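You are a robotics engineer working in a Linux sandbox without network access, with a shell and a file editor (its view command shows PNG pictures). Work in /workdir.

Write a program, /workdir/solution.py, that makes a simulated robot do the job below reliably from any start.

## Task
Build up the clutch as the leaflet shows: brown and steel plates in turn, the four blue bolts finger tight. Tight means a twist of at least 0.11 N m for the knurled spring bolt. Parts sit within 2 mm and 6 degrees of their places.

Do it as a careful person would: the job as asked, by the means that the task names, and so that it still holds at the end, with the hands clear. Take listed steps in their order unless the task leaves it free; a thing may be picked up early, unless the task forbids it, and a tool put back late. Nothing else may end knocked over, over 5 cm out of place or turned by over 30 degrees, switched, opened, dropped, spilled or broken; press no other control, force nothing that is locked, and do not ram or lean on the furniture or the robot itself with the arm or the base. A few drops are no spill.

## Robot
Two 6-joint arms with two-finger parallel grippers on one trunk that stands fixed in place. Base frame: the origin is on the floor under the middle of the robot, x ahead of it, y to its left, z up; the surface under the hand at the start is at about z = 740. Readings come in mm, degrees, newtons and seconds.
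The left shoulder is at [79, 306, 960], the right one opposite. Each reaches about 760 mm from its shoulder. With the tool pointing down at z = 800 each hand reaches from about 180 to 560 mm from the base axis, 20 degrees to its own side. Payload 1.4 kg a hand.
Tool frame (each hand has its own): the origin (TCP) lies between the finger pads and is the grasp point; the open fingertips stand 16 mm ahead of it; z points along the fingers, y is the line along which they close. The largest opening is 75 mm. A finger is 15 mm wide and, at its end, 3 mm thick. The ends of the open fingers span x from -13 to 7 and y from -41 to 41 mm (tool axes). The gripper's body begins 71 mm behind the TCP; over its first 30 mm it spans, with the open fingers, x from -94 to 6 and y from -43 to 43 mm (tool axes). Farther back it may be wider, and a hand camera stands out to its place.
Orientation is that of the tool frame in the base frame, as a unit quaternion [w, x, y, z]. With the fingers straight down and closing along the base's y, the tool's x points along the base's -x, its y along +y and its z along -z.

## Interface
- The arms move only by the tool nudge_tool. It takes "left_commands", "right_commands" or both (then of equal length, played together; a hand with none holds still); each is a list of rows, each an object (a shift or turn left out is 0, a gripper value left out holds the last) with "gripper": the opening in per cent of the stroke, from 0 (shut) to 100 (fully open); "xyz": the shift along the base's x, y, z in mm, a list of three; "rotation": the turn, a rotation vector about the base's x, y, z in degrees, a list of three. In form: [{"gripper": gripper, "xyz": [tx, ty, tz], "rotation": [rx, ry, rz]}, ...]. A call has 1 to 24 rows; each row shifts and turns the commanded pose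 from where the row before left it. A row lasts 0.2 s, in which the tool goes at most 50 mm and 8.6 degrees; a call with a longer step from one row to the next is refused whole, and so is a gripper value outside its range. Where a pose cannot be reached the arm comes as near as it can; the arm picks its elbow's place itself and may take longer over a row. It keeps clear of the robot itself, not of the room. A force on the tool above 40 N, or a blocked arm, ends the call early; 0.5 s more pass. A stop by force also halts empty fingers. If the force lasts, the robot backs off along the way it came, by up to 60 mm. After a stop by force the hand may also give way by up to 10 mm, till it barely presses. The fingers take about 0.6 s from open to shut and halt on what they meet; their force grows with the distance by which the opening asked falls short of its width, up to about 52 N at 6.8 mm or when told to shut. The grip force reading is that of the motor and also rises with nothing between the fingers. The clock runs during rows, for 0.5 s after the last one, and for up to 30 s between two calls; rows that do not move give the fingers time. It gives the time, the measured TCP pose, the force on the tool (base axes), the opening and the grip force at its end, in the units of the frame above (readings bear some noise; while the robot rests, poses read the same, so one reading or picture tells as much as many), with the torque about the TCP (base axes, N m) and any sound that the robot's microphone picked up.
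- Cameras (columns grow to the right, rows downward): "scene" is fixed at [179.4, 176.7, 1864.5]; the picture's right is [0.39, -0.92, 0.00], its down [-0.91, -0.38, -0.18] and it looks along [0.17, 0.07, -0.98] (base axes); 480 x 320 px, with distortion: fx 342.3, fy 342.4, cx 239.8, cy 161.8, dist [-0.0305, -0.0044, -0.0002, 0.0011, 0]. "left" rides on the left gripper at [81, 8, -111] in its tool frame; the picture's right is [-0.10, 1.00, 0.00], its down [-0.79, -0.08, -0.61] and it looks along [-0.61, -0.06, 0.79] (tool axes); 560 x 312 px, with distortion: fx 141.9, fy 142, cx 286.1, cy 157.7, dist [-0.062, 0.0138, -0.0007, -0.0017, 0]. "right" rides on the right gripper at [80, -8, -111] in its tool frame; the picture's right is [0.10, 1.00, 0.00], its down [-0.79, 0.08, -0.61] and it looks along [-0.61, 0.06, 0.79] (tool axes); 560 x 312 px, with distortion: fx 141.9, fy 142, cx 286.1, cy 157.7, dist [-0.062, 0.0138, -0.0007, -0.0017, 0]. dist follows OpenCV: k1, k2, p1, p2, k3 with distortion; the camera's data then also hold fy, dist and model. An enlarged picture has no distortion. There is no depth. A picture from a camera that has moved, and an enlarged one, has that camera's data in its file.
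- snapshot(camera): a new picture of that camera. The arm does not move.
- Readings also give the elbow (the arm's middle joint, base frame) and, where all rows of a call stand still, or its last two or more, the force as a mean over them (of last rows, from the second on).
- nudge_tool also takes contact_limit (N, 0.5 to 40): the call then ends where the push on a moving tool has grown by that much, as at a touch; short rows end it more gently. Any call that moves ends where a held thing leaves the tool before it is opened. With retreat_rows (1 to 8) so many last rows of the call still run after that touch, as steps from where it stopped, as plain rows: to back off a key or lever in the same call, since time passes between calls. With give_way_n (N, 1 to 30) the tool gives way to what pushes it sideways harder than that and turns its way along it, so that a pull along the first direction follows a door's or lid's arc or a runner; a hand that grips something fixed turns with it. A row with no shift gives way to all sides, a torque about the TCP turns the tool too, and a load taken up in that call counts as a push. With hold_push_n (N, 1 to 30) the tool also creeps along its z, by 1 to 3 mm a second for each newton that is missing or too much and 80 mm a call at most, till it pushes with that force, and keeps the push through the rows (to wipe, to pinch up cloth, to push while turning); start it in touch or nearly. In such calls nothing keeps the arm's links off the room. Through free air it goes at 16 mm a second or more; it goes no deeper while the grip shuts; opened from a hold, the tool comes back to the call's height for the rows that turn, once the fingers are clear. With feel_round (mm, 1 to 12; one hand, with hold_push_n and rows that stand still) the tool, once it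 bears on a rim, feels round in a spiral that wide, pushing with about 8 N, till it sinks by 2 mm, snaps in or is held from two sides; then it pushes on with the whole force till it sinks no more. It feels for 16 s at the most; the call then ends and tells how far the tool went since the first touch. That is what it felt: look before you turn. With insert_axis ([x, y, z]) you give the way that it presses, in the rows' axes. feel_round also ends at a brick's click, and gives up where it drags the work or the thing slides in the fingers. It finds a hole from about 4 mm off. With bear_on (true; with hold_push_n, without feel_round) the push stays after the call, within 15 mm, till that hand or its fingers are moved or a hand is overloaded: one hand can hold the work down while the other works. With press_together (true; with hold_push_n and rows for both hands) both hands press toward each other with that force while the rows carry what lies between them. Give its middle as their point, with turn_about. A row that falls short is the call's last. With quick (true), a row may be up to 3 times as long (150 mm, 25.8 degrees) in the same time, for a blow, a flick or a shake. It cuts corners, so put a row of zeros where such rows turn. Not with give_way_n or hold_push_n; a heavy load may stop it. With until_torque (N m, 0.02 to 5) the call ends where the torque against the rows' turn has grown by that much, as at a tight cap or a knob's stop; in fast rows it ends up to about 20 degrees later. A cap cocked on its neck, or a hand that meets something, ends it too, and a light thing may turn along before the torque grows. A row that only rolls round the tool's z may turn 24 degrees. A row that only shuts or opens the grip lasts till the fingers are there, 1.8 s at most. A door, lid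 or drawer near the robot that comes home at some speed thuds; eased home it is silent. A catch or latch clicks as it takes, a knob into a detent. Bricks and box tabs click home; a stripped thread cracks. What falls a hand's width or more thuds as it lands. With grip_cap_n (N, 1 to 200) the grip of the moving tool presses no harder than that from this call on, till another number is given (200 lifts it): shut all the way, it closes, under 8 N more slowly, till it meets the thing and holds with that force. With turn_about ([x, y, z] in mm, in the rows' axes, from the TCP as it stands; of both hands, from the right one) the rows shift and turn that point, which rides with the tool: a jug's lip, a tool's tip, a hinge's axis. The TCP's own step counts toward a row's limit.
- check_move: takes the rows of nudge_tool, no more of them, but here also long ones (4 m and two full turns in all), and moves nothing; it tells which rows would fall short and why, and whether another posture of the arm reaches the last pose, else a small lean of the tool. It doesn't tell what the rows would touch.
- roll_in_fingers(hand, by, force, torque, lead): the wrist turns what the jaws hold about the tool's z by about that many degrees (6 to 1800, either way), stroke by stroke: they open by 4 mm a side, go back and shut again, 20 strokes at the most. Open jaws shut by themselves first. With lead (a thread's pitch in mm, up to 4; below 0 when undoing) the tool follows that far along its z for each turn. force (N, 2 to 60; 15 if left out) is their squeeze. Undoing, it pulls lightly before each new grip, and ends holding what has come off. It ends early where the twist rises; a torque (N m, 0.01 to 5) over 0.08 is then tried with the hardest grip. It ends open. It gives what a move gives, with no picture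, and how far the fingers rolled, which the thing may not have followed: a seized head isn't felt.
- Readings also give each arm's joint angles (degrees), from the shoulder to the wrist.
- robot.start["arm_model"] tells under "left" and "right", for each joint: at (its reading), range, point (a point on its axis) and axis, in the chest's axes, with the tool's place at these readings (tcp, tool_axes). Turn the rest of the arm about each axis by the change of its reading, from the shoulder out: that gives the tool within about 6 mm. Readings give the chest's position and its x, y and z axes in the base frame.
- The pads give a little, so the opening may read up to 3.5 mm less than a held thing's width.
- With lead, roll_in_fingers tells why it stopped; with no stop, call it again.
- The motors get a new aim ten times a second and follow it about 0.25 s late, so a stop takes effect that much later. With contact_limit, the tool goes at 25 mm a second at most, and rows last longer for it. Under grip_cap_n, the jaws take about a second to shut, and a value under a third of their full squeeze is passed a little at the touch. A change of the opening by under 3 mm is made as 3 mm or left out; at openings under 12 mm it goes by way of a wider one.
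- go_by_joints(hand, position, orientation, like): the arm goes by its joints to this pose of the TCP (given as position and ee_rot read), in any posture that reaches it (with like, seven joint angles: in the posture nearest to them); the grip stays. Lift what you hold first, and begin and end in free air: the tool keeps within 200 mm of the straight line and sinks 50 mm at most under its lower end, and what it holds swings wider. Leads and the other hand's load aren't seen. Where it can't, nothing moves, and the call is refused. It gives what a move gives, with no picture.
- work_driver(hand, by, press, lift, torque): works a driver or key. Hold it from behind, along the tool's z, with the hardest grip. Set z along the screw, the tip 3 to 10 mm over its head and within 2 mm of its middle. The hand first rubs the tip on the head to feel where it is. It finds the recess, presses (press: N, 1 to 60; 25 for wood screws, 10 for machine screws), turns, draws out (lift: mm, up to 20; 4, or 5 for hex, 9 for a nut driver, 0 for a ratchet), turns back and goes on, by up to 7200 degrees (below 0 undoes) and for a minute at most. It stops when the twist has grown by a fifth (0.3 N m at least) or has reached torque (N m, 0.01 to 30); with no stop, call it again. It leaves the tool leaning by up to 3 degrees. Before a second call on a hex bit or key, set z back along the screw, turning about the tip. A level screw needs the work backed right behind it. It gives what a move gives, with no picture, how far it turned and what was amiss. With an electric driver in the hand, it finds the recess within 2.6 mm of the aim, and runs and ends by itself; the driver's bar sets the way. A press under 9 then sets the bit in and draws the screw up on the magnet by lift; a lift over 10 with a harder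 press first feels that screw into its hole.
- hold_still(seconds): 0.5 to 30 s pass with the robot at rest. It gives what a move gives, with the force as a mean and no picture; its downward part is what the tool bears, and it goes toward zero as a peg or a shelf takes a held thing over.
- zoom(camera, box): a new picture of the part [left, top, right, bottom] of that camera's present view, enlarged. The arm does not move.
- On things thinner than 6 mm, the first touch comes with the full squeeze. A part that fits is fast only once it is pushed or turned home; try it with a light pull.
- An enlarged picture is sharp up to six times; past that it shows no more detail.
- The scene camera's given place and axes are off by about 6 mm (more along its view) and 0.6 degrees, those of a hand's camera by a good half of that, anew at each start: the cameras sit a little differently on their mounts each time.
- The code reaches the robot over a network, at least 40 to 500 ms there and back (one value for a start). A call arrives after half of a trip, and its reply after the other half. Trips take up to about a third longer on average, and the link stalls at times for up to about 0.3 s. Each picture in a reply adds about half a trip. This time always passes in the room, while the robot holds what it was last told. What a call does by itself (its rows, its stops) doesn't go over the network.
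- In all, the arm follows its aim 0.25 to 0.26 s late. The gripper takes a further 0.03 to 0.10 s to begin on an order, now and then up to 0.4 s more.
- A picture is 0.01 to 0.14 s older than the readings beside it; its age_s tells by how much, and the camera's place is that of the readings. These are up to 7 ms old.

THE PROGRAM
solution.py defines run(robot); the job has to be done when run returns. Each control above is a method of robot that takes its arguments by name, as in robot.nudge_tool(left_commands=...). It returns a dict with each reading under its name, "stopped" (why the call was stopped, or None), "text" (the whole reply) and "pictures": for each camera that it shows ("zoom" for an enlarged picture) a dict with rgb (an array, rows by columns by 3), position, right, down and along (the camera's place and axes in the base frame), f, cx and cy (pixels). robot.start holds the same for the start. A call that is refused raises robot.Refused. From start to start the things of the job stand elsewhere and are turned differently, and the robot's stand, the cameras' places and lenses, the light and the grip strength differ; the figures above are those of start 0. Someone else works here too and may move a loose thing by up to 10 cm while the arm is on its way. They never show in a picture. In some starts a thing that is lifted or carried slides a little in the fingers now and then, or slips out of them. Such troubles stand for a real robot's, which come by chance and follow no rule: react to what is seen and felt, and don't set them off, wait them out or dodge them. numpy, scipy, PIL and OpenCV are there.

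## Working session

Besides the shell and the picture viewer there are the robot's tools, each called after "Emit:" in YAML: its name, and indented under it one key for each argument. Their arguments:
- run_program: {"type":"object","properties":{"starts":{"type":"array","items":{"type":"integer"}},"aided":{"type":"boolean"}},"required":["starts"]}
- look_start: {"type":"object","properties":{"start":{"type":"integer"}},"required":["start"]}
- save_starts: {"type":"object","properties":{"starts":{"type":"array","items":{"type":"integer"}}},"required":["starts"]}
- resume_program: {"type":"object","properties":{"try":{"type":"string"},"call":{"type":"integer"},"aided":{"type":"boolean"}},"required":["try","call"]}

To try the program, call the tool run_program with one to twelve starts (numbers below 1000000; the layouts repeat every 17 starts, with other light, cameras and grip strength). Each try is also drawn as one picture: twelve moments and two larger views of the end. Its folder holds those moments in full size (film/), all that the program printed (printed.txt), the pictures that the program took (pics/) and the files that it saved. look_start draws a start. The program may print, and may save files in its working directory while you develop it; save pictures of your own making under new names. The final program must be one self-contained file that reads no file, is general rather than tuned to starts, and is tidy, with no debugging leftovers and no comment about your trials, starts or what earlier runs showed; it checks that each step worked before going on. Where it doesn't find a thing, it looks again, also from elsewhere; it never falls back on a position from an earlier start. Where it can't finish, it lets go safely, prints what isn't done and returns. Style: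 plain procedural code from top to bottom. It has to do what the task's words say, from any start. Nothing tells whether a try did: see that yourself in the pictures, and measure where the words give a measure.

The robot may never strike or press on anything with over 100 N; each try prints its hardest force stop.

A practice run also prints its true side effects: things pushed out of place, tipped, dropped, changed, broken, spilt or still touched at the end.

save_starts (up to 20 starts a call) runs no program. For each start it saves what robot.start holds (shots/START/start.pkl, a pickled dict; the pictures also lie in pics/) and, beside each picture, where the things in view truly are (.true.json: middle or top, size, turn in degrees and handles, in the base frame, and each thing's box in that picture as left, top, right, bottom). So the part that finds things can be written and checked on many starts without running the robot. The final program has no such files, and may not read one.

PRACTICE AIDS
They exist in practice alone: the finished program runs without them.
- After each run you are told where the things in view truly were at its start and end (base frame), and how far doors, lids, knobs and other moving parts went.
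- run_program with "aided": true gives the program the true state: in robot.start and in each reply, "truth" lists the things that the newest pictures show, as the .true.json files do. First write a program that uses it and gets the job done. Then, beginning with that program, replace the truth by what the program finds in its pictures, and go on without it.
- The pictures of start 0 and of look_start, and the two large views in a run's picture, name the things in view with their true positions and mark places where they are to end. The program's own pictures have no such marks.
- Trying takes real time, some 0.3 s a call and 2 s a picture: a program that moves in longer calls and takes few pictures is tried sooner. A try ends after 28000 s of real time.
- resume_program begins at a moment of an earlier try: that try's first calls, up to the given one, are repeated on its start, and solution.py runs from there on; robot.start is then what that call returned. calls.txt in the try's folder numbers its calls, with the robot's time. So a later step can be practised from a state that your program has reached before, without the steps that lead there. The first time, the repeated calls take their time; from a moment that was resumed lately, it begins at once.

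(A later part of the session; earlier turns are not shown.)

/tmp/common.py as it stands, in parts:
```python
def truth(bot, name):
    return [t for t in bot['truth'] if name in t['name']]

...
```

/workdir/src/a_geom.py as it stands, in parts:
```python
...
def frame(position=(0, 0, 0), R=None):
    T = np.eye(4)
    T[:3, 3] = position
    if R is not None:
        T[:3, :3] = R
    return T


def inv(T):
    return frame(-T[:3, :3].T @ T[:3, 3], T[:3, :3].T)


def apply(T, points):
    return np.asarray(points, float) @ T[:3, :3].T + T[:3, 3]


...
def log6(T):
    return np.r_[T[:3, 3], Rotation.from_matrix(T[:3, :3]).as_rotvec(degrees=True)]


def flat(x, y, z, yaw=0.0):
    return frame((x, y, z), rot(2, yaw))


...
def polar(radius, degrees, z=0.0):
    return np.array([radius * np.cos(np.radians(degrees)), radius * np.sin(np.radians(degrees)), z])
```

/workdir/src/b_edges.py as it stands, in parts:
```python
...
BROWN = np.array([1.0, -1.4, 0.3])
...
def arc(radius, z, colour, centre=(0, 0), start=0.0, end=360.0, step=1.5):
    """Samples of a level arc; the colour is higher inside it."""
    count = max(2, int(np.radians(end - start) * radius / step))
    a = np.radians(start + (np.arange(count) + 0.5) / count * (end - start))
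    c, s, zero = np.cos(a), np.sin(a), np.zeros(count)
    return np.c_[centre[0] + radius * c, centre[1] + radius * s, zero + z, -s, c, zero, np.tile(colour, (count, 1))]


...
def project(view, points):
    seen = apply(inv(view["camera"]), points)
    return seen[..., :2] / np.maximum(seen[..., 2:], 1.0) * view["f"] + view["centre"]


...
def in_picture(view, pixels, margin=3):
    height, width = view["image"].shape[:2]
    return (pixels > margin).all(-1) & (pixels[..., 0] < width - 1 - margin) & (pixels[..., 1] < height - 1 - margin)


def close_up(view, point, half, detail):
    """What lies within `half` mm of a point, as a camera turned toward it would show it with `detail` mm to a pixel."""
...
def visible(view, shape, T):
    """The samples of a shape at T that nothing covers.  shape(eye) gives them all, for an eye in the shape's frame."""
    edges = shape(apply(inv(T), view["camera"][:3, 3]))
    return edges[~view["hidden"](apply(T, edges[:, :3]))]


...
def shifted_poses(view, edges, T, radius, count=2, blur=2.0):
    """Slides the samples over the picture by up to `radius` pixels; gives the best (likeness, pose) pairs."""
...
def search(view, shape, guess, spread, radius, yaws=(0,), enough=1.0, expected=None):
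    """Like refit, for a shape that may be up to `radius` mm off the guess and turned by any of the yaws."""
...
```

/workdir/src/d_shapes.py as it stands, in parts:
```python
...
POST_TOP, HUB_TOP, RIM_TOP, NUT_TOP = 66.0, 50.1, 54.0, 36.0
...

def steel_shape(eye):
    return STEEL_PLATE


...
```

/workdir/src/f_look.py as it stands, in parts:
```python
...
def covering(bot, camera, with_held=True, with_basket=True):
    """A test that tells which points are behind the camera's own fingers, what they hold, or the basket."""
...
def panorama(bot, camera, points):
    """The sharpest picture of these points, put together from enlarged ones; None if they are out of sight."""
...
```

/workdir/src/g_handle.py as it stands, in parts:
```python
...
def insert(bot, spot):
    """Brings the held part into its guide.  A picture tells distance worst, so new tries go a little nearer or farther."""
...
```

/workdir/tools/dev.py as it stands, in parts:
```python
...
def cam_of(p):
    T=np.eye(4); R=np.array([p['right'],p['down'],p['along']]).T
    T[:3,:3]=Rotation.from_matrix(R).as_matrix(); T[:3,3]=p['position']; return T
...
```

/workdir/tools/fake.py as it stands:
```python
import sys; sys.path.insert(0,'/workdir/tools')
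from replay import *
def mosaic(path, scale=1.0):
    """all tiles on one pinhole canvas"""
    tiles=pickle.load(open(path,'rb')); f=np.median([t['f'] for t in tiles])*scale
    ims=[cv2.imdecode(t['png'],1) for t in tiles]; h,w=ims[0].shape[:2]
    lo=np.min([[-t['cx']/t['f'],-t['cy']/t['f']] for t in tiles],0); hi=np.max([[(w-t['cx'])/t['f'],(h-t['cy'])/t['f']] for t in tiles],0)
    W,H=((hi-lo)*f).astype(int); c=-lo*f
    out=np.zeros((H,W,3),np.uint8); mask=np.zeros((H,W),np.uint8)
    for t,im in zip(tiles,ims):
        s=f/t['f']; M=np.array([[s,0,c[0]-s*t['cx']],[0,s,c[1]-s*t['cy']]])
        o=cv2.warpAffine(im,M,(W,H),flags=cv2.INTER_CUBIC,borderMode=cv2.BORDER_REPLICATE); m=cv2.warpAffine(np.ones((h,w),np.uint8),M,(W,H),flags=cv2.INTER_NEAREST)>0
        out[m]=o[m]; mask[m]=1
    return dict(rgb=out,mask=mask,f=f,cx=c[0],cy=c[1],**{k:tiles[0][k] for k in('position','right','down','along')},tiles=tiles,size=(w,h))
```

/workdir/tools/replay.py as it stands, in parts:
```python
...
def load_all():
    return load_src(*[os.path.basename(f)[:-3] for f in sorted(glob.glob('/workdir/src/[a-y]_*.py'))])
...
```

```bash
cd /workdir; python3 - <<'EOF'
s=open('src/d_shapes.py').read()
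s+='''

# ---------------------------------------------------------------- the parts and how they are held
# rest: its height over the table as it is laid out; width: between the fingers; gap: more opening on the way in;
# offset: of the grip from the axis; tip and touch: heights of the fingertips and of the pads' contact; headings:
# (first, period) of the hand against the part; period: of its turn in the basket; loose: how far it may shift as it is
# gripped; mouth: its height in the basket where it first meets its guide; need: how far below that it is surely guided;
# extra: how much farther it is lowered; seat: its height in place.

def kind_of(shape, solids, rest, **more):
    solids = [((0, 0), *solid) for solid in solids]
    return {"shape": shape, "solids": solids, "rest": rest, "radius": max(solid[2] for solid in solids),
            "low": min(solid[3] for solid in solids), "top": max(solid[4] for solid in solids), "period": 0, "yaws": (0,), **more}


def part_of(shape, solids, rest, width, tip, touch, mouth, need, seat, **more):
    return {"bare shape": shape, "width": width, "tip": tip, "touch": touch, "mouth": mouth, "need": need, "seat": seat, "gap": 14.0,
            "offset": 0.0, "headings": (0, 5), "loose": 1.0, "pitch": 3.0, "extra": 0.0, "tolerance": 0.9, **kind_of(shape, solids, rest, **more)}


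KINDS = {
    "basket": kind_of(basket_shape, [(0, 80, 0, 13), (0, 66, 13, 66)], 0.0, period=90, yaws=range(0, 90, 6)),
    "green tray": kind_of(green_tray_shape, [(0, 126, 0, 12)], 0.0, period=180, yaws=range(-18, 19, 6)),
    "brown plate": part_of(brown_shape, [(47.5, 60, 0, 3)], 11.0, 17.5, -1.5, 1.5, 54.0, 2.0, 29.5, radius=65, offset=56.25,
                           headings=(0, 45), period=45, yaws=range(0, 45, 5), tolerance=1.3),
    "steel plate": part_of(steel_shape, [(45, 59, 0, 2)], 11.0, 13.1, -1.8, 1.0, 52.0, -1.2, 32.5, offset=52.4,
                           headings=(15, 30), period=30, yaws=range(0, 30, 5), tolerance=1.3),
    "push rod": part_of(standing_rod_shape, [(0, 4, 0, 36)], 4.0, 8.0, 20.0, 28.0, NUT_TOP, 4.0, 6.0, loose=0.3, extra=3.0,
                        **{"bare shape": rod_shape}),
    "pusher": part_of(standing_pusher_shape, [(0, 8.4, 0, 6.3), (0, 12.8, 6.3, 8.9), (0, 5.7, 8.9, 21)], 4.0, 11.5, 11.5, 16.0, 42.0, 2.5, 36.5,
                      gap=24.0, loose=0.6, extra=2.0, **{"bare shape": pusher_shape}),
    "needle bearing": part_of(bearing_shape, [(6.4, 12.8, 0, 2.2)], 11.0, 25.6, -2.8, 1.0, 57.5, 3.0, 45.5, gap=11.0, extra=3.0),
    "washer": part_of(washer_shape, [(6.4, 12.8, 0, 1.5)], 11.0, 25.6, -2.8, 0.7, 57.5, 3.0, 47.8, gap=11.0, extra=2.0),
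    "pressure plate": part_of(red_shape, [(0, 58, 12, 20), (0, 38, 0, 12), (0, 12, 20, 33.8)], 4.0, 23.8, 23.0, 28.5, POST_TOP, 25.0, 35.0,
                              gap=16.0, period=90, yaws=range(0, 90, 10), extra=3.0),
    "spring": part_of(spring_shape, [(0, 8.3, 0, 30.5)], 2.0, 16.5, 18.0, 25.0, POST_TOP, 13.0, 37.0, yaws=range(0, 360, 60), loose=0.6),
    "bolt": part_of(bolt_shape, [(0, 3, -13, 0), (0, 9.9, 0, 10.8)], 18.4, 19.7, 1.5, 6.0, 79.0, 3.2, 66.0, loose=0.5, pitch=1.0),
}
SMALL_PARTS = ["push rod", "pusher", "needle bearing", "washer", "spring", "bolt"]
'''
open('src/d_shapes.py','w').write(s)
open('src/g_find.py','w').write('''

# ---------------------------------------------------------------- finding things on the table

def cells_of(eye, middle, half, fineness):
    """A square of the table, split till each piece looks small from the eye."""
    if half < fineness * np.linalg.norm(eye - middle):
        return [(middle, half)]
    return [cell for a in (45, 135, 225, 315) for cell in cells_of(eye, middle + polar(half / np.sqrt(2), a), half / 2, fineness)]


def proposals(view, kind, floor, half):
    """Poses on the floor, within `half` of its origin, where the picture looks like the kind; the likeliest first."""
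    eye, big = view["camera"][:3, 3], kind["radius"] > 30
    detail = 1.0 if big else 0.5
    found = []
    for middle, size in cells_of(apply(inv(floor), eye), np.array([0, 0, kind["rest"]]), half, 0.065 if big else 0.12):
        T = floor @ frame(middle)
        if not in_picture(view, project(view, apply(T, [[x, y, 0] for x in (-size, 0, size) for y in (-size, 0, size)]))).any():
            continue
        patch = close_up(view, apply(T, [0, 0, kind["top"] / 2]), 1.4 * size + kind["radius"] + kind["top"] / 2 + 5, detail)
        for likeness, pose in shifted_poses(patch, kind["shape"](apply(inv(T), eye)), T, 1.4 * size / detail, 4, 1.5):
            point, origin = apply(inv(T), [pose[:3, 3], eye])
            point = origin + (point - origin) * origin[2] / (origin[2] - point[2])
            if np.abs(point).max() < size + 6:
                found.append((likeness, T @ frame(point)))
    best = []
    for likeness, T in sorted(found, key=lambda pair: -pair[0]):
        if all(np.linalg.norm((T - other)[:3, 3]) > min(kind["radius"], 30) + 4 for _, other in best):
            best.append((likeness, T))
    return best


def examine(view, kind, guess, height):
    """The pose of a kind that may stand near the guess, and how sure that is."""
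    distance = np.linalg.norm((guess - view["camera"])[:3, 3])
    patch = close_up(view, apply(guess, [0, 0, kind["top"] / 2]), kind["radius"] + kind["top"] / 2 + 14, max(0.3, distance / view["f"]))
    T, share = search(patch, kind["shape"], guess, (8, 8, height, 1.5, 1.5, 10), 4, kind["yaws"], 0.85)
    likeness = shifted_poses(patch, visible(patch, kind["shape"], T), T, 0, 1, 1.0)
    return T, share, likeness[0][0] if likeness else 0.0
''')
EOF
mkdir -p old/tmp; mv src/g_handle.py old/tmp/g_handle.py
cat >> tools/fake.py <<'EOF'

class Fake:
    """replays the 36 recorded tiles"""
    def __init__(s,folder,cam):
        s.tiles=pickle.load(open('%s/%s.pkl'%(folder,cam),'rb')); s.n=0
    def zoom(s,camera,box):
        s.n+=1; t=min(s.tiles,key=lambda t:np.abs(np.array(t['box'])-box).sum())
        return {'pictures':{'zoom':{**t,'rgb':cv2.imdecode(t['png'],1)}}}
def fake_bot(G,s,cam):
    folder='/workdir/runs/025_start%d'%s
    t,p=pickle.load(open(folder+'/truth.pkl','rb')); t=t['things'] if isinstance(t,dict) else t
    t2,p2,b=pickle.load(open(folder+'/hand.pkl','rb'))
    b.update(robot=Fake(folder,cam),basket={},things=[]); b['pose']['scene']=cam_of(p); b['mount']['scene']=b['given mount']['scene']=np.eye(4)
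    import json
    T={}
    for f in glob.glob('/workdir/shots/%d/pics/*.true.json'%s):
        u=json.load(open(f)); t=t+(u['things'] if isinstance(u,dict) else u)
    t=list({(x['name'],tuple(x['centre'][:2])):x for x in t}.values())
    c=lambda w:[np.array(x['centre'][:2]) for x in t if w in x['name'] and 'tray' not in x['name']]
    P=c('pusher')[0]; u=(P-c('washer')[0])/2; v=np.array([u[1],-u[0]])/52
    W={'basket':c('basket'),'brown plate':c('brown'),'steel plate':c('steel'),'pressure plate':c('red pres'),'push rod':[P+u],'pusher':[P],'needle bearing':[P-u],'washer':[P-2*u],
       'spring':c('clutch spring'),'bolt':[P+u*(1-k)+44*v for k in range(4)],'green tray':[P-u/2+44*v]}
    if len(W['spring'])<4: W['spring'].append(P-2*u+88*v)
    return b,W,[x for x in t if 'basket' in x['name']][0]['yaw']+90
STARTS=(0,3,4,7,8,9,10,12,13,14,16)
EOF
cat > /tmp/e1.py <<'EOF'
import sys; sys.path.insert(0,'/workdir/tools')
from fake import *
G=load_all(); globals().update(G)
cam=sys.argv[1]; names=sys.argv[2].split(',')
for s in STARTS:
    bot,W,yaw=fake_bot(G,s,cam); t0=time.time()
    pts=np.array([[x,y,740] for x in range(200,780,20) for y in range(-450,760,20)])
    view=panorama(bot,cam,pts); print('==',s,bot['robot'].n,view['image'].shape,'%.1f'%(time.time()-t0))
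    for name in names:
        t0=time.time(); kind=KINDS[name]; small=name in SMALL_PARTS
        pr=proposals(view,kind,flat(*W['green tray'][0],740) if small else flat(480,150,740),230 if small else 600); t1=time.time(); out=[]
        for l,T in pr[:len(W[name])+2]:
            T,share,like=examine(view,kind,T,4 if cam=='scene' else 10); d=min(np.linalg.norm(T[:2,3]-w) for w in W[name])
            out.append('%s%.2f/%.2f/%.2f(%d)'%('*' if d<(22 if cam=='scene' else 45) else ' ',l,share,like,d))
        print('  %-14s %.1f %.1f'%(name,t1-t0,time.time()-t1),' '.join(out))
EOF
python3 /tmp/e1.py scene "basket,green tray,brown plate,steel plate,pressure plate"
```

```text
== 0 23 (1918, 2399, 3) 0.3
  basket         1.5 0.3 *0.38/0.91/0.57(11)  0.09/0.21/0.09(243)  0.08/0.18/0.06(241)
  green tray     1.2 0.2 *0.15/0.98/0.48(10)  0.11/0.37/0.18(87)  0.10/0.43/0.21(68)
  brown plate    1.3 0.3 *0.10/1.00/0.52(10) *0.10/1.00/0.51(10) *0.10/1.00/0.50(10) *0.10/0.98/0.51(10)  0.08/0.16/0.04(94)  0.08/0.18/0.04(249)
  steel plate    1.0 0.2 *0.69/1.00/0.74(9) *0.68/1.00/0.74(9) *0.61/1.00/0.74(9)  0.30/0.48/0.31(155)  0.18/0.27/0.12(256)
  pressure plate 1.4 0.2 *0.64/0.96/0.63(9)  0.15/0.24/0.14(48)  0.15/0.23/0.14(37)
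== 3 29 (1599, 2872, 3) 0.4
  basket         1.2 0.3 *0.21/0.97/0.62(2)  0.11/0.19/0.09(160)  0.10/0.14/0.05(232)
  green tray     1.0 0.2 *0.22/0.91/0.43(3)  0.15/0.35/0.16(89)  0.15/0.47/0.21(57)
  brown plate    0.9 0.3 *0.14/1.00/0.54(2) *0.12/1.00/0.54(2) *0.12/0.99/0.54(2) *0.12/1.00/0.54(1)  0.11/0.16/0.08(609)  0.09/0.22/0.13(215)
  steel plate    0.8 0.2 *0.71/1.00/0.79(3) *0.71/1.00/0.78(4) *0.65/1.00/0.77(4)  0.33/0.46/0.35(157)  0.33/0.52/0.31(241)
  pressure plate 1.1 0.2 *0.67/0.93/0.70(4)  0.23/0.25/0.15(392)  0.19/0.23/0.17(378)
== 4 25 (1913, 2873, 3) 0.3
  basket         1.2 0.3 *0.32/0.98/0.62(5)  0.09/0.22/0.08(242)  0.08/0.20/0.08(177)
  green tray     1.0 0.2 *0.41/0.98/0.48(4)  0.25/0.49/0.24(45)  0.24/0.51/0.25(37)
  brown plate    0.9 0.3 *0.12/1.00/0.53(4) *0.11/1.00/0.54(5) *0.11/1.00/0.54(4) *0.10/1.00/0.53(4)  0.09/0.13/0.06(93)  0.08/0.23/0.11(212)
  steel plate    0.8 0.1 *0.69/1.00/0.77(6) *0.69/1.00/0.77(6) *0.68/1.00/0.77(5)  0.32/0.46/0.31(155)  0.25/0.54/0.24(251)
  pressure plate 1.2 0.2 *0.42/0.95/0.68(6)  0.16/0.27/0.11(396)  0.16/0.21/0.13(393)
== 7 17 (1286, 2410, 3) 0.1
  basket         1.9 0.3 *0.22/0.95/0.61(11)  0.18/0.33/0.17(343)  0.16/0.28/0.13(153)
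  green tray     1.7 0.2 *0.26/0.70/0.25(12)  0.17/0.24/0.11(81)  0.16/0.28/0.11(39)
  brown plate    1.3 0.3 *0.17/0.96/0.51(10) *0.17/0.97/0.54(10) *0.16/0.96/0.52(9) *0.14/0.98/0.55(9)  0.12/0.20/0.05(458)  0.12/0.20/0.11(619)
  steel plate    1.1 0.2 *0.71/0.95/0.73(12) *0.68/0.93/0.71(11) *0.65/0.93/0.71(11)  0.28/0.47/0.29(145)  0.20/0.22/0.08(628)
  pressure plate 1.7 0.2 *0.48/0.98/0.66(13)  0.28/0.34/0.23(221)  0.28/0.32/0.22(158)
== 8 27 (1598, 2869, 3) 0.3
  basket         1.2 0.3 *0.28/0.91/0.61(8)  0.09/0.13/0.08(231)  0.09/0.15/0.07(408)
  green tray     1.0 0.2 *0.47/0.93/0.46(9)  0.29/0.50/0.25(48)  0.29/0.49/0.24(30)
  brown plate    0.9 0.3 *0.11/1.00/0.54(8) *0.11/1.00/0.55(7)  0.11/0.16/0.08(615) *0.11/1.00/0.54(8)  0.10/0.23/0.12(214) *0.09/1.00/0.54(8)
  steel plate    0.8 0.2 *0.71/1.00/0.77(9) *0.70/1.00/0.77(11) *0.68/1.00/0.77(10)  0.35/0.46/0.34(153)  0.31/0.44/0.20(247)
  pressure plate 1.1 0.2 *0.70/0.92/0.70(10)  0.23/0.26/0.16(401)  0.16/0.19/0.14(32)
== 9 24 (1921, 2890, 3) 0.3
  basket         1.3 0.3 *0.24/0.92/0.59(5)  0.09/0.16/0.07(392)  0.08/0.17/0.08(255)
  green tray     1.1 0.2 *0.45/0.98/0.50(7)  0.31/0.51/0.26(37)  0.31/0.48/0.26(48)
  brown plate    1.4 0.3 *0.11/0.96/0.57(4) *0.10/1.00/0.54(5)  0.09/0.20/0.06(242)  0.09/0.15/0.07(326) *0.08/0.95/0.53(3)  0.08/0.20/0.10(395)
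  steel plate    1.0 0.2 *0.71/1.00/0.78(6) *0.70/1.00/0.77(6) *0.68/1.00/0.76(7)  0.37/0.46/0.36(156)  0.32/0.52/0.24(210)
  pressure plate 1.4 0.2 *0.37/0.92/0.68(7)  0.22/0.32/0.12(360)  0.17/0.23/0.14(372)
== 10 18 (1603, 2405, 3) 0.2
  basket         1.6 0.3 *0.29/0.96/0.61(18)  0.09/0.25/0.09(181)  0.09/0.21/0.07(235)
  green tray     1.4 0.2  0.33/0.93/0.42(22)  0.23/0.51/0.25(31)  0.20/0.45/0.21(66)
  brown plate    1.2 0.3 *0.19/1.00/0.56(16) *0.17/1.00/0.55(14)  0.15/0.20/0.10(666) *0.12/0.99/0.53(16) *0.12/1.00/0.54(17)  0.12/0.14/0.06(490)
  steel plate    1.0 0.2 *0.67/0.99/0.71(20) *0.65/1.00/0.73(19) *0.64/1.00/0.71(18)  0.26/0.43/0.31(158)  0.18/0.43/0.16(466)
  pressure plate 1.6 0.2  0.66/0.95/0.66(22)  0.20/0.28/0.21(181)  0.19/0.24/0.12(364)
== 12 20 (1609, 2414, 3) 0.2
  basket         2.1 0.4 *0.15/0.98/0.64(13)  0.10/0.20/0.08(171)  0.09/0.22/0.07(359)
  green tray     1.8 0.2 *0.27/0.62/0.24(11)  0.15/0.18/0.09(88)  0.15/0.30/0.12(52)
  brown plate    1.8 0.3 *0.17/1.00/0.54(11) *0.17/1.00/0.54(11)  0.13/0.20/0.09(348) *0.13/1.00/0.56(9)  0.12/0.23/0.11(227) *0.12/1.00/0.55(10)
  steel plate    1.3 0.1 *0.66/1.00/0.71(17) *0.66/1.00/0.72(16) *0.64/1.00/0.73(17)  0.24/0.46/0.32(143)  0.17/0.23/0.15(592)
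  pressure plate 1.9 0.2 *0.63/0.95/0.68(17)  0.20/0.31/0.20(167)  0.18/0.25/0.14(360)
== 13 28 (1910, 2872, 3) 0.4
  basket         1.5 0.3 *0.31/0.97/0.59(13)  0.09/0.19/0.09(252)  0.08/0.15/0.07(446)
  green tray     1.2 0.2 *0.54/0.98/0.47(12)  0.30/0.50/0.24(48)  0.29/0.49/0.24(27)
  brown plate    1.2 0.3  0.09/0.12/0.05(88) *0.09/1.00/0.56(12) *0.08/1.00/0.57(11)  0.08/0.11/0.04(77) *0.08/1.00/0.56(12)  0.08/0.16/0.05(261)
  steel plate    0.9 0.2 *0.67/1.00/0.76(12) *0.66/1.00/0.77(12) *0.66/1.00/0.75(12)  0.28/0.45/0.28(157)  0.18/0.28/0.12(245)
  pressure plate 1.4 0.2 *0.62/0.97/0.62(13)  0.15/0.21/0.11(24)  0.15/0.19/0.12(52)
== 14 26 (1911, 2868, 3) 0.4
  basket         1.4 0.3 *0.34/0.97/0.64(7)  0.10/0.14/0.05(223)  0.09/0.17/0.10(223)
  green tray     1.1 0.2 *0.21/0.91/0.47(6)  0.17/0.55/0.25(32)  0.16/0.49/0.11(270)
  brown plate    1.1 0.4  0.12/0.24/0.13(242)  0.10/0.20/0.07(241) *0.10/1.00/0.56(5) *0.10/1.00/0.56(4) *0.09/0.97/0.55(4) *0.09/0.98/0.54(3)
  steel plate    1.0 0.2 *0.70/1.00/0.80(8) *0.68/1.00/0.80(9) *0.65/1.00/0.80(10)  0.34/0.52/0.29(223)  0.33/0.46/0.33(155)
  pressure plate 1.5 0.3 *0.47/0.91/0.70(9)  0.24/0.22/0.14(365)  0.19/0.20/0.14(410)
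== 16 23 (1911, 2402, 3) 0.3
  basket         1.8 0.3 *0.25/0.99/0.61(9)  0.09/0.22/0.08(205)  0.08/0.18/0.07(227)
  green tray     1.5 0.2 *0.43/1.00/0.46(9)  0.24/0.51/0.23(42)  0.23/0.49/0.24(41)
  brown plate    1.3 0.3  0.09/0.15/0.06(81) *0.09/1.00/0.51(8)  0.09/0.12/0.04(377) *0.08/1.00/0.53(8)  0.08/0.20/0.07(298) *0.08/1.00/0.52(8)
  steel plate    1.1 0.2 *0.69/1.00/0.77(9) *0.68/1.00/0.77(9) *0.66/1.00/0.77(9)  0.30/0.46/0.33(158)  0.17/0.59/0.24(234)
  pressure plate 1.6 0.2 *0.67/0.97/0.66(10)  0.17/0.40/0.11(384)  0.16/0.33/0.15(358)
```

```bash
cd /workdir; python3 - <<'EOF'
s=open('src/d_shapes.py').read()
s=s.replace('''def steel_shape(eye):''','''def rough_brown_shape(eye):
    return np.vstack([arc(59.6, 3, BROWN, step=3), arc(47.3, 3, -BROWN, step=3)])


def steel_shape(eye):''')
s=s.replace('return {"shape": shape, "solids": solids, "rest": rest,','return {"shape": shape, "rough": shape, "solids": solids, "rest": rest,')
s=s.replace('yaws=range(0, 45, 5), tolerance=1.3)','yaws=range(0, 45, 5), tolerance=1.3, rough=rough_brown_shape)')
open('src/d_shapes.py','w').write(s)
s=open('src/g_find.py').read()
s=s.replace('shifted_poses(patch, kind["shape"](apply','shifted_poses(patch, kind["rough"](apply')
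open('src/g_find.py','w').write(s)
EOF
python3 /tmp/e1.py scene "brown plate" | grep -v == & python3 /tmp/e1.py scene "push rod,pusher,needle bearing,washer,spring,bolt" > /tmp/o1.txt; wait; cat /tmp/o1.txt
```

```text
  brown plate    1.9 0.5  0.47/0.20/0.10(627) *0.42/0.98/0.51(10) *0.41/1.00/0.52(10) *0.38/1.00/0.51(10) *0.37/1.00/0.52(10)  0.16/0.20/0.03(353)
  brown plate    1.6 0.5 *0.43/1.00/0.54(1)  0.41/0.16/0.08(609) *0.38/1.00/0.55(2) *0.36/0.99/0.54(2) *0.29/1.00/0.54(2)  0.17/0.16/0.04(372)
  brown plate    1.1 0.3  0.47/0.16/0.11(604) *0.43/1.00/0.53(4) *0.41/1.00/0.54(4) *0.41/1.00/0.54(5) *0.40/1.00/0.54(4)  0.12/0.12/0.06(393)
  brown plate    1.7 0.4 *0.45/0.96/0.52(9) *0.44/0.97/0.54(10) *0.43/0.98/0.55(9) *0.42/0.96/0.51(10)  0.29/0.22/0.13(631)  0.19/0.23/0.06(333)
  brown plate    1.4 0.5  0.45/0.16/0.08(615) *0.44/1.00/0.54(8) *0.43/1.00/0.54(8) *0.42/1.00/0.54(7) *0.42/1.00/0.55(7)  0.13/0.14/0.05(191)
  brown plate    1.4 0.5  0.43/0.18/0.09(609) *0.41/0.96/0.57(4) *0.39/0.95/0.53(3) *0.36/1.00/0.54(5) *0.30/0.99/0.51(3)  0.14/0.16/0.03(316)
  brown plate    1.8 0.5 *0.44/0.99/0.53(16) *0.43/1.00/0.56(16)  0.36/0.21/0.09(658) *0.35/1.00/0.55(15) *0.34/1.00/0.54(16)  0.15/0.21/0.05(410)
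  brown plate    2.4 0.5 *0.43/1.00/0.55(11) *0.42/1.00/0.56(10) *0.40/1.00/0.56(9) *0.40/1.00/0.55(11)  0.38/0.20/0.10(631)  0.18/0.20/0.04(362)
  brown plate    1.7 0.5  0.48/0.13/0.10(644) *0.45/1.00/0.56(12) *0.42/1.00/0.55(12) *0.40/1.00/0.56(12) *0.36/1.00/0.57(11)  0.11/0.12/0.05(369)
  brown plate    1.6 0.5 *0.47/1.00/0.56(5) *0.46/1.00/0.56(4) *0.46/0.99/0.55(4)  0.44/0.15/0.10(610) *0.42/0.98/0.54(3)  0.12/0.12/0.04(209)
  brown plate    2.0 0.5  0.46/0.13/0.09(625) *0.41/1.00/0.52(8) *0.40/1.00/0.51(7) *0.38/1.00/0.54(8) *0.37/1.00/0.53(8)  0.15/0.16/0.05(308)
== 0 23 (1918, 2399, 3) 0.7
  push rod       0.5 0.1 *0.29/0.65/0.38(11)  0.29/0.59/0.28(95)  0.27/0.63/0.25(108)
  pusher         0.6 0.1  0.27/0.68/0.28(100)  0.27/0.65/0.28(48) *0.25/0.76/0.36(10)
  needle bearing 0.3 0.0 *0.78/1.00/0.76(10)  0.72/1.00/0.69(48)  0.42/0.88/0.42(57)
  washer         0.3 0.0  0.78/1.00/0.76(57) *0.72/1.00/0.68(10)  0.43/0.92/0.42(109)
  spring         0.3 0.5 *0.58/0.72/0.52(11) *0.57/0.90/0.65(14) *0.49/0.49/0.47(11) *0.48/0.53/0.51(10)  0.22/0.61/0.27(79)  0.14/0.56/0.18(77)
  bolt           0.3 0.1 *0.69/0.96/0.64(10) *0.68/0.74/0.61(11) *0.65/0.78/0.63(10) *0.64/0.86/0.61(10)  0.30/0.37/0.25(247)  0.30/0.28/0.20(104)
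== 3 29 (1599, 2872, 3) 0.5
  push rod       0.3 0.1 *0.47/0.83/0.45(1)  0.29/0.21/0.16(155)  0.28/0.47/0.21(112)
  pusher         0.4 0.1 *0.51/0.96/0.49(2)  0.35/0.57/0.37(102)  0.30/0.47/0.27(50)
  needle bearing 0.2 0.0 *0.81/1.00/0.78(2)  0.75/1.00/0.73(50)  0.57/0.83/0.51(53)
  washer         0.2 0.0  0.82/1.00/0.78(53) *0.75/1.00/0.73(2)  0.56/0.84/0.51(105)
  spring         0.5 0.4 *0.47/0.67/0.45(1) *0.46/0.58/0.46(17) *0.45/0.58/0.46(2) *0.45/0.58/0.46(2)  0.18/0.20/0.14(141)
  bolt           0.3 0.1 *0.73/0.90/0.68(2) *0.72/0.97/0.68(2) *0.71/1.00/0.68(1) *0.69/1.00/0.68(1)  0.34/0.36/0.21(121)  0.28/0.37/-0.03(44)
== 4 25 (1913, 2873, 3) 0.8
  push rod       0.4 0.1 *0.45/0.77/0.52(4)  0.26/0.63/0.23(104)  0.24/0.59/0.22(93)
  pusher         0.5 0.1 *0.43/0.84/0.43(4)  0.30/0.73/0.31(101)  0.28/0.68/0.29(49)
  needle bearing 0.3 0.0 *0.78/1.00/0.77(4)  0.73/1.00/0.70(49)  0.49/0.94/0.48(55)
  washer         0.3 0.0  0.79/1.00/0.77(55) *0.74/1.00/0.71(5)  0.50/0.97/0.47(107)
  spring         0.3 0.4 *0.55/1.00/0.51(5) *0.53/0.57/0.53(4) *0.53/0.62/0.49(5) *0.46/0.61/0.48(6)  0.29/0.51/0.32(285)  0.19/0.23/0.11(92)
  bolt           0.4 0.1 *0.70/1.00/0.68(4) *0.70/1.00/0.68(4) *0.69/0.97/0.67(4) *0.69/0.80/0.66(4)  0.31/0.32/0.24(182)  0.27/0.35/0.19(100)
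== 7 17 (1286, 2410, 3) 0.3
  push rod       0.4 0.1 *0.51/0.81/0.49(11)  0.31/0.39/0.26(76)  0.25/0.34/0.10(33)
  pusher         0.4 0.1  0.26/0.30/0.18(161)  0.21/0.26/0.16(217)  0.19/0.29/0.12(128)
  needle bearing 0.2 0.0  0.41/0.47/0.28(52)  0.38/0.40/0.30(115)  0.34/0.46/0.29(211)
  washer         0.2 0.0  0.42/0.48/0.30(75)  0.37/0.40/0.28(68)  0.33/0.32/0.27(212)
  spring         0.3 0.5 *0.39/0.85/0.54(12) *0.34/0.80/0.56(11) *0.28/0.60/0.35(9)  0.22/0.54/0.34(24) *0.20/0.76/0.50(18)  0.19/0.40/0.18(34)
  bolt           0.3 0.1 *0.70/0.91/0.62(11) *0.70/0.89/0.64(11) *0.69/0.90/0.63(11) *0.63/0.89/0.63(10)  0.33/0.38/0.26(212)  0.30/0.36/0.20(169)
== 8 27 (1598, 2869, 3) 0.5
  push rod       0.3 0.1 *0.38/0.64/0.48(9)  0.27/0.30/0.15(271)  0.26/0.50/0.22(93)
  pusher         0.4 0.1 *0.44/0.83/0.46(9)  0.29/0.67/0.29(94)  0.23/0.27/0.19(145)
  needle bearing 0.2 0.0 *0.72/1.00/0.69(9)  0.70/1.00/0.65(42)  0.52/0.95/0.50(61)
  washer         0.2 0.0  0.73/1.00/0.70(61) *0.70/1.00/0.65(9)  0.52/0.96/0.50(113)
  spring         0.3 0.3 *0.53/0.55/0.49(12) *0.51/0.55/0.54(8) *0.49/0.56/0.51(9) *0.47/0.55/0.51(9)  0.30/0.28/0.22(162)  0.27/0.19/0.19(136)
  bolt           0.2 0.1 *0.73/0.90/0.69(8) *0.73/0.87/0.69(8) *0.72/0.79/0.67(9) *0.70/0.89/0.68(9)  0.30/0.34/0.22(187)  0.29/0.29/0.21(36)
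== 9 24 (1921, 2890, 3) 0.5
  push rod       0.4 0.1 *0.32/0.65/0.33(4)  0.28/0.53/0.23(271)  0.25/0.44/0.21(89)
  pusher         0.5 0.1 *0.40/0.81/0.41(5)  0.35/0.72/0.34(103)  0.23/0.32/0.19(143)
  needle bearing 0.3 0.0 *0.74/1.00/0.71(5)  0.67/1.00/0.64(51)  0.54/0.84/0.51(53)
  washer         0.3 0.0  0.75/1.00/0.72(52) *0.67/1.00/0.64(5)  0.53/0.85/0.52(105)
  spring         0.4 0.5 *0.53/0.58/0.51(20) *0.51/0.58/0.50(5)  0.41/0.51/0.33(275) *0.39/0.65/0.37(2) *0.38/0.55/0.41(4)  0.35/0.50/0.29(245)
  bolt           0.3 0.1 *0.72/0.84/0.67(5) *0.71/0.84/0.69(5) *0.70/0.84/0.68(4) *0.68/0.80/0.68(5)  0.32/0.49/0.27(250)  0.30/0.35/0.19(159)
== 10 18 (1603, 2405, 3) 0.3
  push rod       0.4 0.0 *0.48/0.88/0.50(21)  0.26/0.46/0.22(137) *0.24/0.36/0.20(18)
  pusher         0.4 0.1  0.40/0.68/0.37(22)  0.25/0.52/0.24(69)  0.24/0.50/0.23(122)
  needle bearing 0.2 0.0  0.68/1.00/0.72(23)  0.68/1.00/0.66(71)
  washer         0.2 0.0  0.64/1.00/0.66(23)  0.64/1.00/0.71(35)  0.29/0.50/0.27(94)
  spring         0.3 0.2 *0.37/0.88/0.46(20)  0.32/0.79/0.34(24)  0.28/0.86/0.42(24)
  bolt           0.3 0.1  0.68/0.80/0.63(23)  0.67/0.82/0.63(22) *0.67/0.84/0.67(21)  0.65/0.82/0.63(23)
== 12 20 (1609, 2414, 3) 0.3
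  push rod       0.3 0.1 *0.35/0.69/0.37(11)  0.25/0.28/0.22(194)  0.24/0.29/0.21(156)
  pusher         0.4 0.1 *0.50/0.86/0.50(12)  0.33/0.53/0.33(105)  0.32/0.46/0.29(54)
  needle bearing 0.2 0.0  0.70/1.00/0.70(54) *0.66/0.89/0.72(12)  0.48/0.72/0.45(50)
  washer         0.2 0.0 *0.69/1.00/0.70(12)  0.63/0.89/0.71(51)  0.48/0.73/0.45(101)
  spring         0.3 0.2 *0.36/0.93/0.49(12) *0.33/0.87/0.48(11) *0.30/0.87/0.46(12) *0.25/0.91/0.45(12) *0.22/0.57/0.26(17)
  bolt           0.2 0.1 *0.72/0.93/0.67(10) *0.71/0.92/0.68(11) *0.69/0.86/0.68(12) *0.65/0.86/0.68(11)  0.33/0.41/0.24(144)  0.30/0.39/0.21(230)
== 13 28 (1910, 2872, 3) 0.7
  push rod       0.3 0.1 *0.37/0.76/0.47(12)  0.29/0.62/0.27(119)  0.27/0.51/0.23(123)
  pusher         0.4 0.1 *0.42/0.96/0.44(12)  0.37/0.69/0.36(115)  0.32/0.73/0.28(64)
  needle bearing 0.2 0.0 *0.79/1.00/0.76(12)  0.72/1.00/0.69(64)  0.47/0.98/0.45(39)
  washer         0.2 0.0  0.79/1.00/0.76(39) *0.72/1.00/0.69(12)  0.47/0.98/0.46(91)
  spring         0.3 0.3 *0.55/0.64/0.53(12) *0.50/0.64/0.51(12) *0.48/0.62/0.51(12) *0.48/0.62/0.47(12)  0.27/0.51/0.24(197)  0.21/0.25/0.20(93)
  bolt           0.2 0.1 *0.73/1.00/0.65(12) *0.70/0.99/0.65(12) *0.70/0.92/0.66(12) *0.68/0.99/0.65(12)  0.30/0.36/0.23(144)  0.30/0.40/0.24(256)
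== 14 26 (1911, 2868, 3) 0.6
  push rod       0.3 0.1 *0.31/0.66/0.38(6)  0.30/0.54/0.29(273)  0.25/0.46/0.20(80)
  pusher         0.4 0.1 *0.40/0.91/0.43(6)  0.34/0.65/0.34(101)  0.27/0.38/0.23(48)
  needle bearing 0.2 0.0 *0.78/1.00/0.75(7)  0.72/1.00/0.69(49)  0.51/0.89/0.48(56)
  washer         0.2 0.0  0.78/1.00/0.74(55) *0.72/1.00/0.69(7)  0.51/0.88/0.48(108)
  spring         0.3 0.3 *0.45/0.65/0.43(6) *0.41/0.57/0.45(5) *0.39/0.64/0.41(5)  0.39/0.76/0.42(88)  0.36/0.52/0.39(213)  0.33/0.20/0.23(112)
  bolt           0.2 0.1 *0.75/0.90/0.68(6) *0.74/0.79/0.68(6) *0.72/0.77/0.67(5) *0.70/0.87/0.67(5)  0.32/0.37/0.26(200)  0.25/0.34/0.10(133)
== 16 23 (1911, 2402, 3) 0.3
  push rod       0.3 0.0 *0.39/0.82/0.40(8)  0.30/0.65/0.27(117)  0.27/0.62/0.27(97)
  pusher         0.4 0.0 *0.41/0.93/0.49(8)  0.34/0.63/0.35(105)  0.33/0.75/0.32(54)
  needle bearing 0.2 0.0 *0.81/1.00/0.79(8)  0.75/1.00/0.73(53)  0.51/0.88/0.51(51)
  washer         0.2 0.0  0.81/1.00/0.78(51) *0.75/1.00/0.73(8)  0.52/0.93/0.50(103)
  spring         0.2 0.3 *0.56/0.63/0.53(7) *0.52/0.66/0.51(7) *0.49/0.59/0.49(8) *0.34/0.61/0.38(6)  0.22/0.50/0.24(259)  0.19/0.54/0.23(78)
  bolt           0.2 0.1 *0.69/0.92/0.69(7) *0.69/0.93/0.67(8) *0.69/0.96/0.66(8) *0.66/0.91/0.67(7)  0.30/0.39/0.26(204)  0.25/0.32/0.20(141)
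```

```bash
cd /workdir; cat > /tmp/e2.py <<'EOF'
import sys; sys.path.insert(0,'/workdir/tools')
from fake import *
G=load_all(); globals().update(G)
cam='left'; names=sys.argv[1].split(',')
for s in STARTS:
    bot,W,yaw=fake_bot(G,s,cam); t0=time.time(); B=flat(*W['basket'][0],740,yaw)
    pts=np.array([[x,y,740] for x in range(100,780,20) for y in range(-450,760,20)])
    view=panorama(bot,cam,pts); view['hidden']=covering(bot,cam)
    patch=close_up(view,apply(B,[0,0,50]),130,0.5); T,share=search(patch,basket_shape,B,(20,20,20,5,5,5),45,(-5,0,5),0.75)
    bot['basket'][cam]=T; view['hidden']=covering(bot,cam); M=T@inv(B)
    print('==',s,bot['robot'].n,view['image'].shape,'%.1f'%(time.time()-t0),share,log6(inv(B)@T).round(1))
    for name in names:
        t0=time.time(); kind=KINDS[name]; small=name in SMALL_PARTS
        pr=proposals(view,kind,M@(flat(*W['green tray'][0],740) if small else flat(480,150,740)),230 if small else 600); t1=time.time(); out=[]
        for l,T in pr[:len(W[name])+2]:
            T,share,like=examine(view,kind,T,4); T=inv(M)@T; d=min(np.linalg.norm(T[:2,3]-w) for w in W[name])
            out.append('%s%.2f/%.2f/%.2f(%d)'%('*' if d<22 else ' ',l,share,like,d))
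        print('  %-14s %.1f %.1f'%(name,t1-t0,time.time()-t1),' '.join(out))
EOF
python3 /tmp/e2.py "push rod,pusher,washer,spring,bolt"
```

```text
== 0 23 (1211, 3171, 3) 0.5 0.9567901234567902 [-17.3   1.  -15.4  -0.5   4.3   1.1]
  push rod       0.4 0.1  0.23/0.46/0.17(81)  0.21/0.00/0.00(294)  0.21/0.56/0.24(289)
  pusher         0.4 0.2  0.24/0.37/0.23(138)  0.23/0.35/0.11(106)  0.23/0.35/0.11(92)
  washer         0.3 0.1  0.29/0.36/0.20(184)  0.25/0.51/0.20(285)  0.24/0.41/0.22(108)
  spring         0.4 0.7 *0.37/0.83/0.45(1) *0.34/0.79/0.42(1) *0.32/0.75/0.40(0) *0.32/0.82/0.46(2)  0.22/0.23/0.14(45)  0.15/0.24/0.07(54)
  bolt           0.3 0.1 *0.73/0.97/0.68(1) *0.72/0.97/0.67(0) *0.71/1.00/0.68(0) *0.70/0.91/0.64(1)  0.31/0.46/0.27(155)  0.28/0.37/0.25(144)
== 3 22 (1210, 3168, 3) 0.4 0.96875 [ -9.4   5.1 -13.8   2.5   3.1  -4.2]
  push rod       0.6 0.1 *0.44/0.91/0.56(2)  0.26/0.49/0.21(101)  0.24/0.44/0.20(163)
  pusher         0.6 0.1 *0.57/0.98/0.54(1)  0.39/0.43/0.38(105)  0.32/0.57/0.28(51)
  washer         0.3 0.0  0.79/1.00/0.77(49) *0.72/1.00/0.73(2)  0.63/0.85/0.57(100)
  spring         0.4 0.6 *0.39/0.92/0.55(15) *0.31/0.89/0.53(0) *0.25/0.86/0.48(2) *0.23/0.84/0.49(1)  0.17/0.22/0.13(38)  0.14/0.21/0.17(91)
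  bolt           0.3 0.1 *0.74/1.00/0.70(1) *0.73/1.00/0.70(1) *0.73/1.00/0.70(1) *0.71/1.00/0.70(1)  0.31/0.45/0.25(168)  0.30/0.42/0.24(105)
== 4 21 (1206, 3171, 3) 0.4 0.9662731871838112 [-5.8 -5.1 -6.6 -1.3 -0.4  1.6]
  push rod       0.5 0.1 *0.49/0.86/0.49(1)  0.28/0.61/0.27(103)  0.23/0.47/0.23(99)
  pusher         0.6 0.1 *0.50/0.98/0.48(0)  0.40/0.50/0.38(104)  0.35/0.62/0.30(51)
  washer         0.3 0.1  0.79/1.00/0.77(51) *0.69/1.00/0.69(0)  0.54/0.82/0.47(102)
  spring         0.5 0.4 *0.35/0.90/0.48(1) *0.32/0.88/0.44(1) *0.31/0.81/0.44(2) *0.26/0.91/0.42(2)  0.25/0.19/0.12(46)  0.16/0.21/0.11(68)
  bolt           0.3 0.1 *0.74/1.00/0.69(0) *0.73/0.99/0.68(0) *0.73/0.95/0.68(0) *0.73/0.99/0.68(0)  0.32/0.42/0.24(162)  0.30/0.33/0.24(107)
== 7 21 (1206, 3171, 3) 0.3 0.9458955223880597 [-0.4 -9.5  2.2 -0.7 -0.1 -1.2]
  push rod       0.5 0.2 *0.46/0.84/0.44(1)  0.26/0.37/0.21(49)  0.25/0.43/0.24(165)
  pusher         0.6 0.1 *0.56/0.95/0.53(1)  0.37/0.45/0.35(98)  0.29/0.56/0.27(45)
  washer         0.3 0.0  0.73/1.00/0.72(54) *0.70/1.00/0.69(1)  0.58/0.86/0.53(104)
  spring         0.6 0.8 *0.30/0.87/0.53(1) *0.29/0.91/0.53(2) *0.25/0.80/0.45(1) *0.23/0.85/0.45(1)  0.21/0.16/0.10(119)  0.20/0.16/0.06(120)
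  bolt           0.4 0.1 *0.73/0.97/0.67(2) *0.73/1.00/0.67(2) *0.72/1.00/0.67(1) *0.72/0.99/0.66(1)  0.34/0.48/0.26(149)  0.31/0.37/0.23(103)
== 8 22 (1210, 3168, 3) 0.3 0.922272047832586 [ -7.4  26.8 -14.4   1.9   2.7   3.9]
  push rod       0.6 0.1 *0.44/0.79/0.44(2)  0.28/0.47/0.24(54)  0.26/0.39/0.33(177)
  pusher         0.6 0.1 *0.55/0.87/0.53(0)  0.37/0.49/0.34(103)  0.28/0.48/0.23(53)
  washer         0.3 0.1  0.72/1.00/0.70(52) *0.69/1.00/0.68(0)  0.62/0.82/0.56(102)
  spring         0.5 0.8 *0.36/0.89/0.53(0) *0.35/0.92/0.54(13) *0.25/0.86/0.50(0)  0.24/0.18/0.18(119)  0.23/0.09/0.10(121) *0.22/0.82/0.49(0)
  bolt           0.5 0.2 *0.72/0.95/0.68(0) *0.72/1.00/0.68(1) *0.72/1.00/0.67(1) *0.70/0.99/0.66(1)  0.34/0.28/0.27(189)  0.32/0.43/0.27(169)
== 9 21 (1206, 3171, 3) 0.4 0.9472 [-14.6   9.1 -19.2   2.5   3.5  -2.5]
  push rod       0.5 0.1 *0.50/0.85/0.46(2)  0.29/0.33/0.22(152)  0.27/0.51/0.26(78)
  pusher         0.6 0.1 *0.54/0.93/0.55(0)  0.38/0.45/0.36(103)  0.28/0.49/0.25(48)
  washer         0.3 0.1  0.74/1.00/0.75(52) *0.70/1.00/0.70(1)  0.63/0.84/0.59(104)
  spring         0.5 0.5 *0.37/0.87/0.53(15) *0.24/0.86/0.52(0) *0.24/0.86/0.55(1)  0.22/0.17/0.08(116) *0.20/0.91/0.47(2)  0.17/0.15/0.09(122)
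  bolt           0.4 0.1 *0.75/1.00/0.71(0) *0.74/1.00/0.70(1) *0.72/1.00/0.70(0) *0.72/0.99/0.68(0)  0.33/0.48/0.29(168)  0.32/0.26/0.21(162)
== 10 19 (1215, 3188, 3) 0.4 0.9013377926421404 [  6.1 -18.8  11.2  -3.9  -1.7   1.4]
  push rod       0.7 0.1 *0.45/0.76/0.43(0)  0.26/0.51/0.25(104)  0.26/0.39/0.25(266)
  pusher         0.6 0.1 *0.51/0.95/0.49(0)  0.38/0.47/0.36(100)  0.30/0.58/0.27(49)
  washer         0.3 0.0  0.78/1.00/0.76(52) *0.69/1.00/0.68(0)  0.52/0.86/0.46(103)
  spring         0.5 0.7 *0.39/0.79/0.42(1) *0.34/0.89/0.51(1) *0.32/0.84/0.47(0) *0.27/0.84/0.46(1)  0.24/0.21/0.17(38)  0.19/0.21/0.14(53)
  bolt           0.4 0.1 *0.76/0.91/0.69(0) *0.74/0.95/0.68(0) *0.73/1.00/0.68(1) *0.72/0.93/0.69(0)  0.34/0.42/0.29(172)  0.31/0.37/0.25(163)
== 12 19 (1211, 2674, 3) 0.3 0.9554896142433235 [-9.4  4.7 -9.3 -1.4  2.9  2.1]
  push rod       0.5 0.1 *0.51/0.88/0.53(1)  0.26/0.63/0.24(104)  0.24/0.48/0.22(172)
  pusher         0.6 0.1 *0.53/0.98/0.52(1)  0.41/0.45/0.38(103)  0.32/0.60/0.29(50)
  washer         0.3 0.1  0.78/1.00/0.77(51) *0.73/1.00/0.72(1)  0.56/0.82/0.51(101)
  spring         0.5 0.7 *0.38/0.92/0.54(0) *0.30/0.80/0.44(1) *0.26/0.81/0.43(1)  0.26/0.21/0.16(43) *0.21/0.89/0.45(1)  0.18/0.22/0.13(38)
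  bolt           0.3 0.1 *0.74/0.99/0.69(0) *0.74/0.98/0.69(1) *0.74/1.00/0.69(0) *0.73/1.00/0.69(1)  0.31/0.50/0.26(179)  0.29/0.40/0.28(220)
== 13 18 (1210, 2684, 3) 0.3 0.9642857142857143 [ 6.5  1.9  8.1 -1.8 -1.3  5. ]
  push rod       0.7 0.1 *0.42/0.79/0.37(2)  0.22/0.37/0.19(175)  0.21/0.43/0.18(125)
  pusher         0.7 0.1 *0.45/0.90/0.39(1)  0.39/0.54/0.35(101)  0.33/0.56/0.28(51)
  washer         0.4 0.0  0.74/0.98/0.72(54) *0.62/1.00/0.62(3)  0.42/0.80/0.36(105)
  spring         0.6 0.5 *0.31/0.89/0.42(2) *0.28/0.89/0.40(2) *0.27/0.87/0.42(3) *0.27/0.83/0.39(1)  0.15/0.22/0.13(125)  0.13/0.24/0.09(200)
  bolt           0.4 0.2 *0.73/0.86/0.65(1) *0.71/0.80/0.63(0) *0.70/0.84/0.67(1) *0.68/0.85/0.66(1)  0.31/0.35/0.25(140)  0.30/0.47/0.25(205)
== 14 21 (1206, 3171, 3) 0.3 0.9610194902548725 [  3.6  -9.5 -11.4  -2.6  -1.9  -2.7]
  push rod       0.6 0.1 *0.35/0.51/0.32(0)  0.25/0.41/0.17(97)  0.24/0.36/0.18(163)
  pusher         0.6 0.1 *0.51/0.90/0.48(0)  0.38/0.49/0.35(102)  0.32/0.54/0.27(51)
  washer         0.3 0.0  0.76/1.00/0.76(51) *0.69/1.00/0.68(0)  0.54/0.86/0.48(102)
  spring         0.5 0.6  0.33/0.90/0.52(87) *0.30/0.75/0.41(1)  0.25/0.17/0.15(39) *0.24/0.87/0.49(1) *0.24/0.81/0.45(1)  0.18/0.22/0.11(105)
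  bolt           0.3 0.1 *0.75/0.93/0.69(1) *0.74/0.97/0.69(0) *0.73/0.98/0.69(0) *0.71/0.92/0.68(0)  0.33/0.51/0.27(192)  0.32/0.42/0.28(230)
== 16 20 (1205, 3168, 3) 0.4 0.9895366218236173 [-5.5  5.8 -6.  -1.   1.7  2.2]
  push rod       0.6 0.1 *0.40/0.80/0.37(1)  0.24/0.44/0.23(107)  0.23/0.33/0.22(348)
  pusher         0.6 0.1 *0.47/0.97/0.43(1)  0.40/0.49/0.35(104)  0.35/0.48/0.30(53)
  washer         0.4 0.1  0.78/1.00/0.77(51) *0.66/1.00/0.69(0)  0.49/0.80/0.44(102)
  spring         0.6 0.5 *0.37/0.88/0.46(0) *0.36/0.92/0.50(2) *0.28/0.85/0.46(1)  0.14/0.21/0.10(38)  0.13/0.15/0.08(120)  0.11/0.10/0.03(147)
  bolt           0.4 0.1 *0.75/0.98/0.67(1) *0.74/0.92/0.66(1) *0.73/0.82/0.65(1) *0.72/0.86/0.65(1)  0.31/0.48/0.28(199)  0.30/0.33/0.24(118)
```

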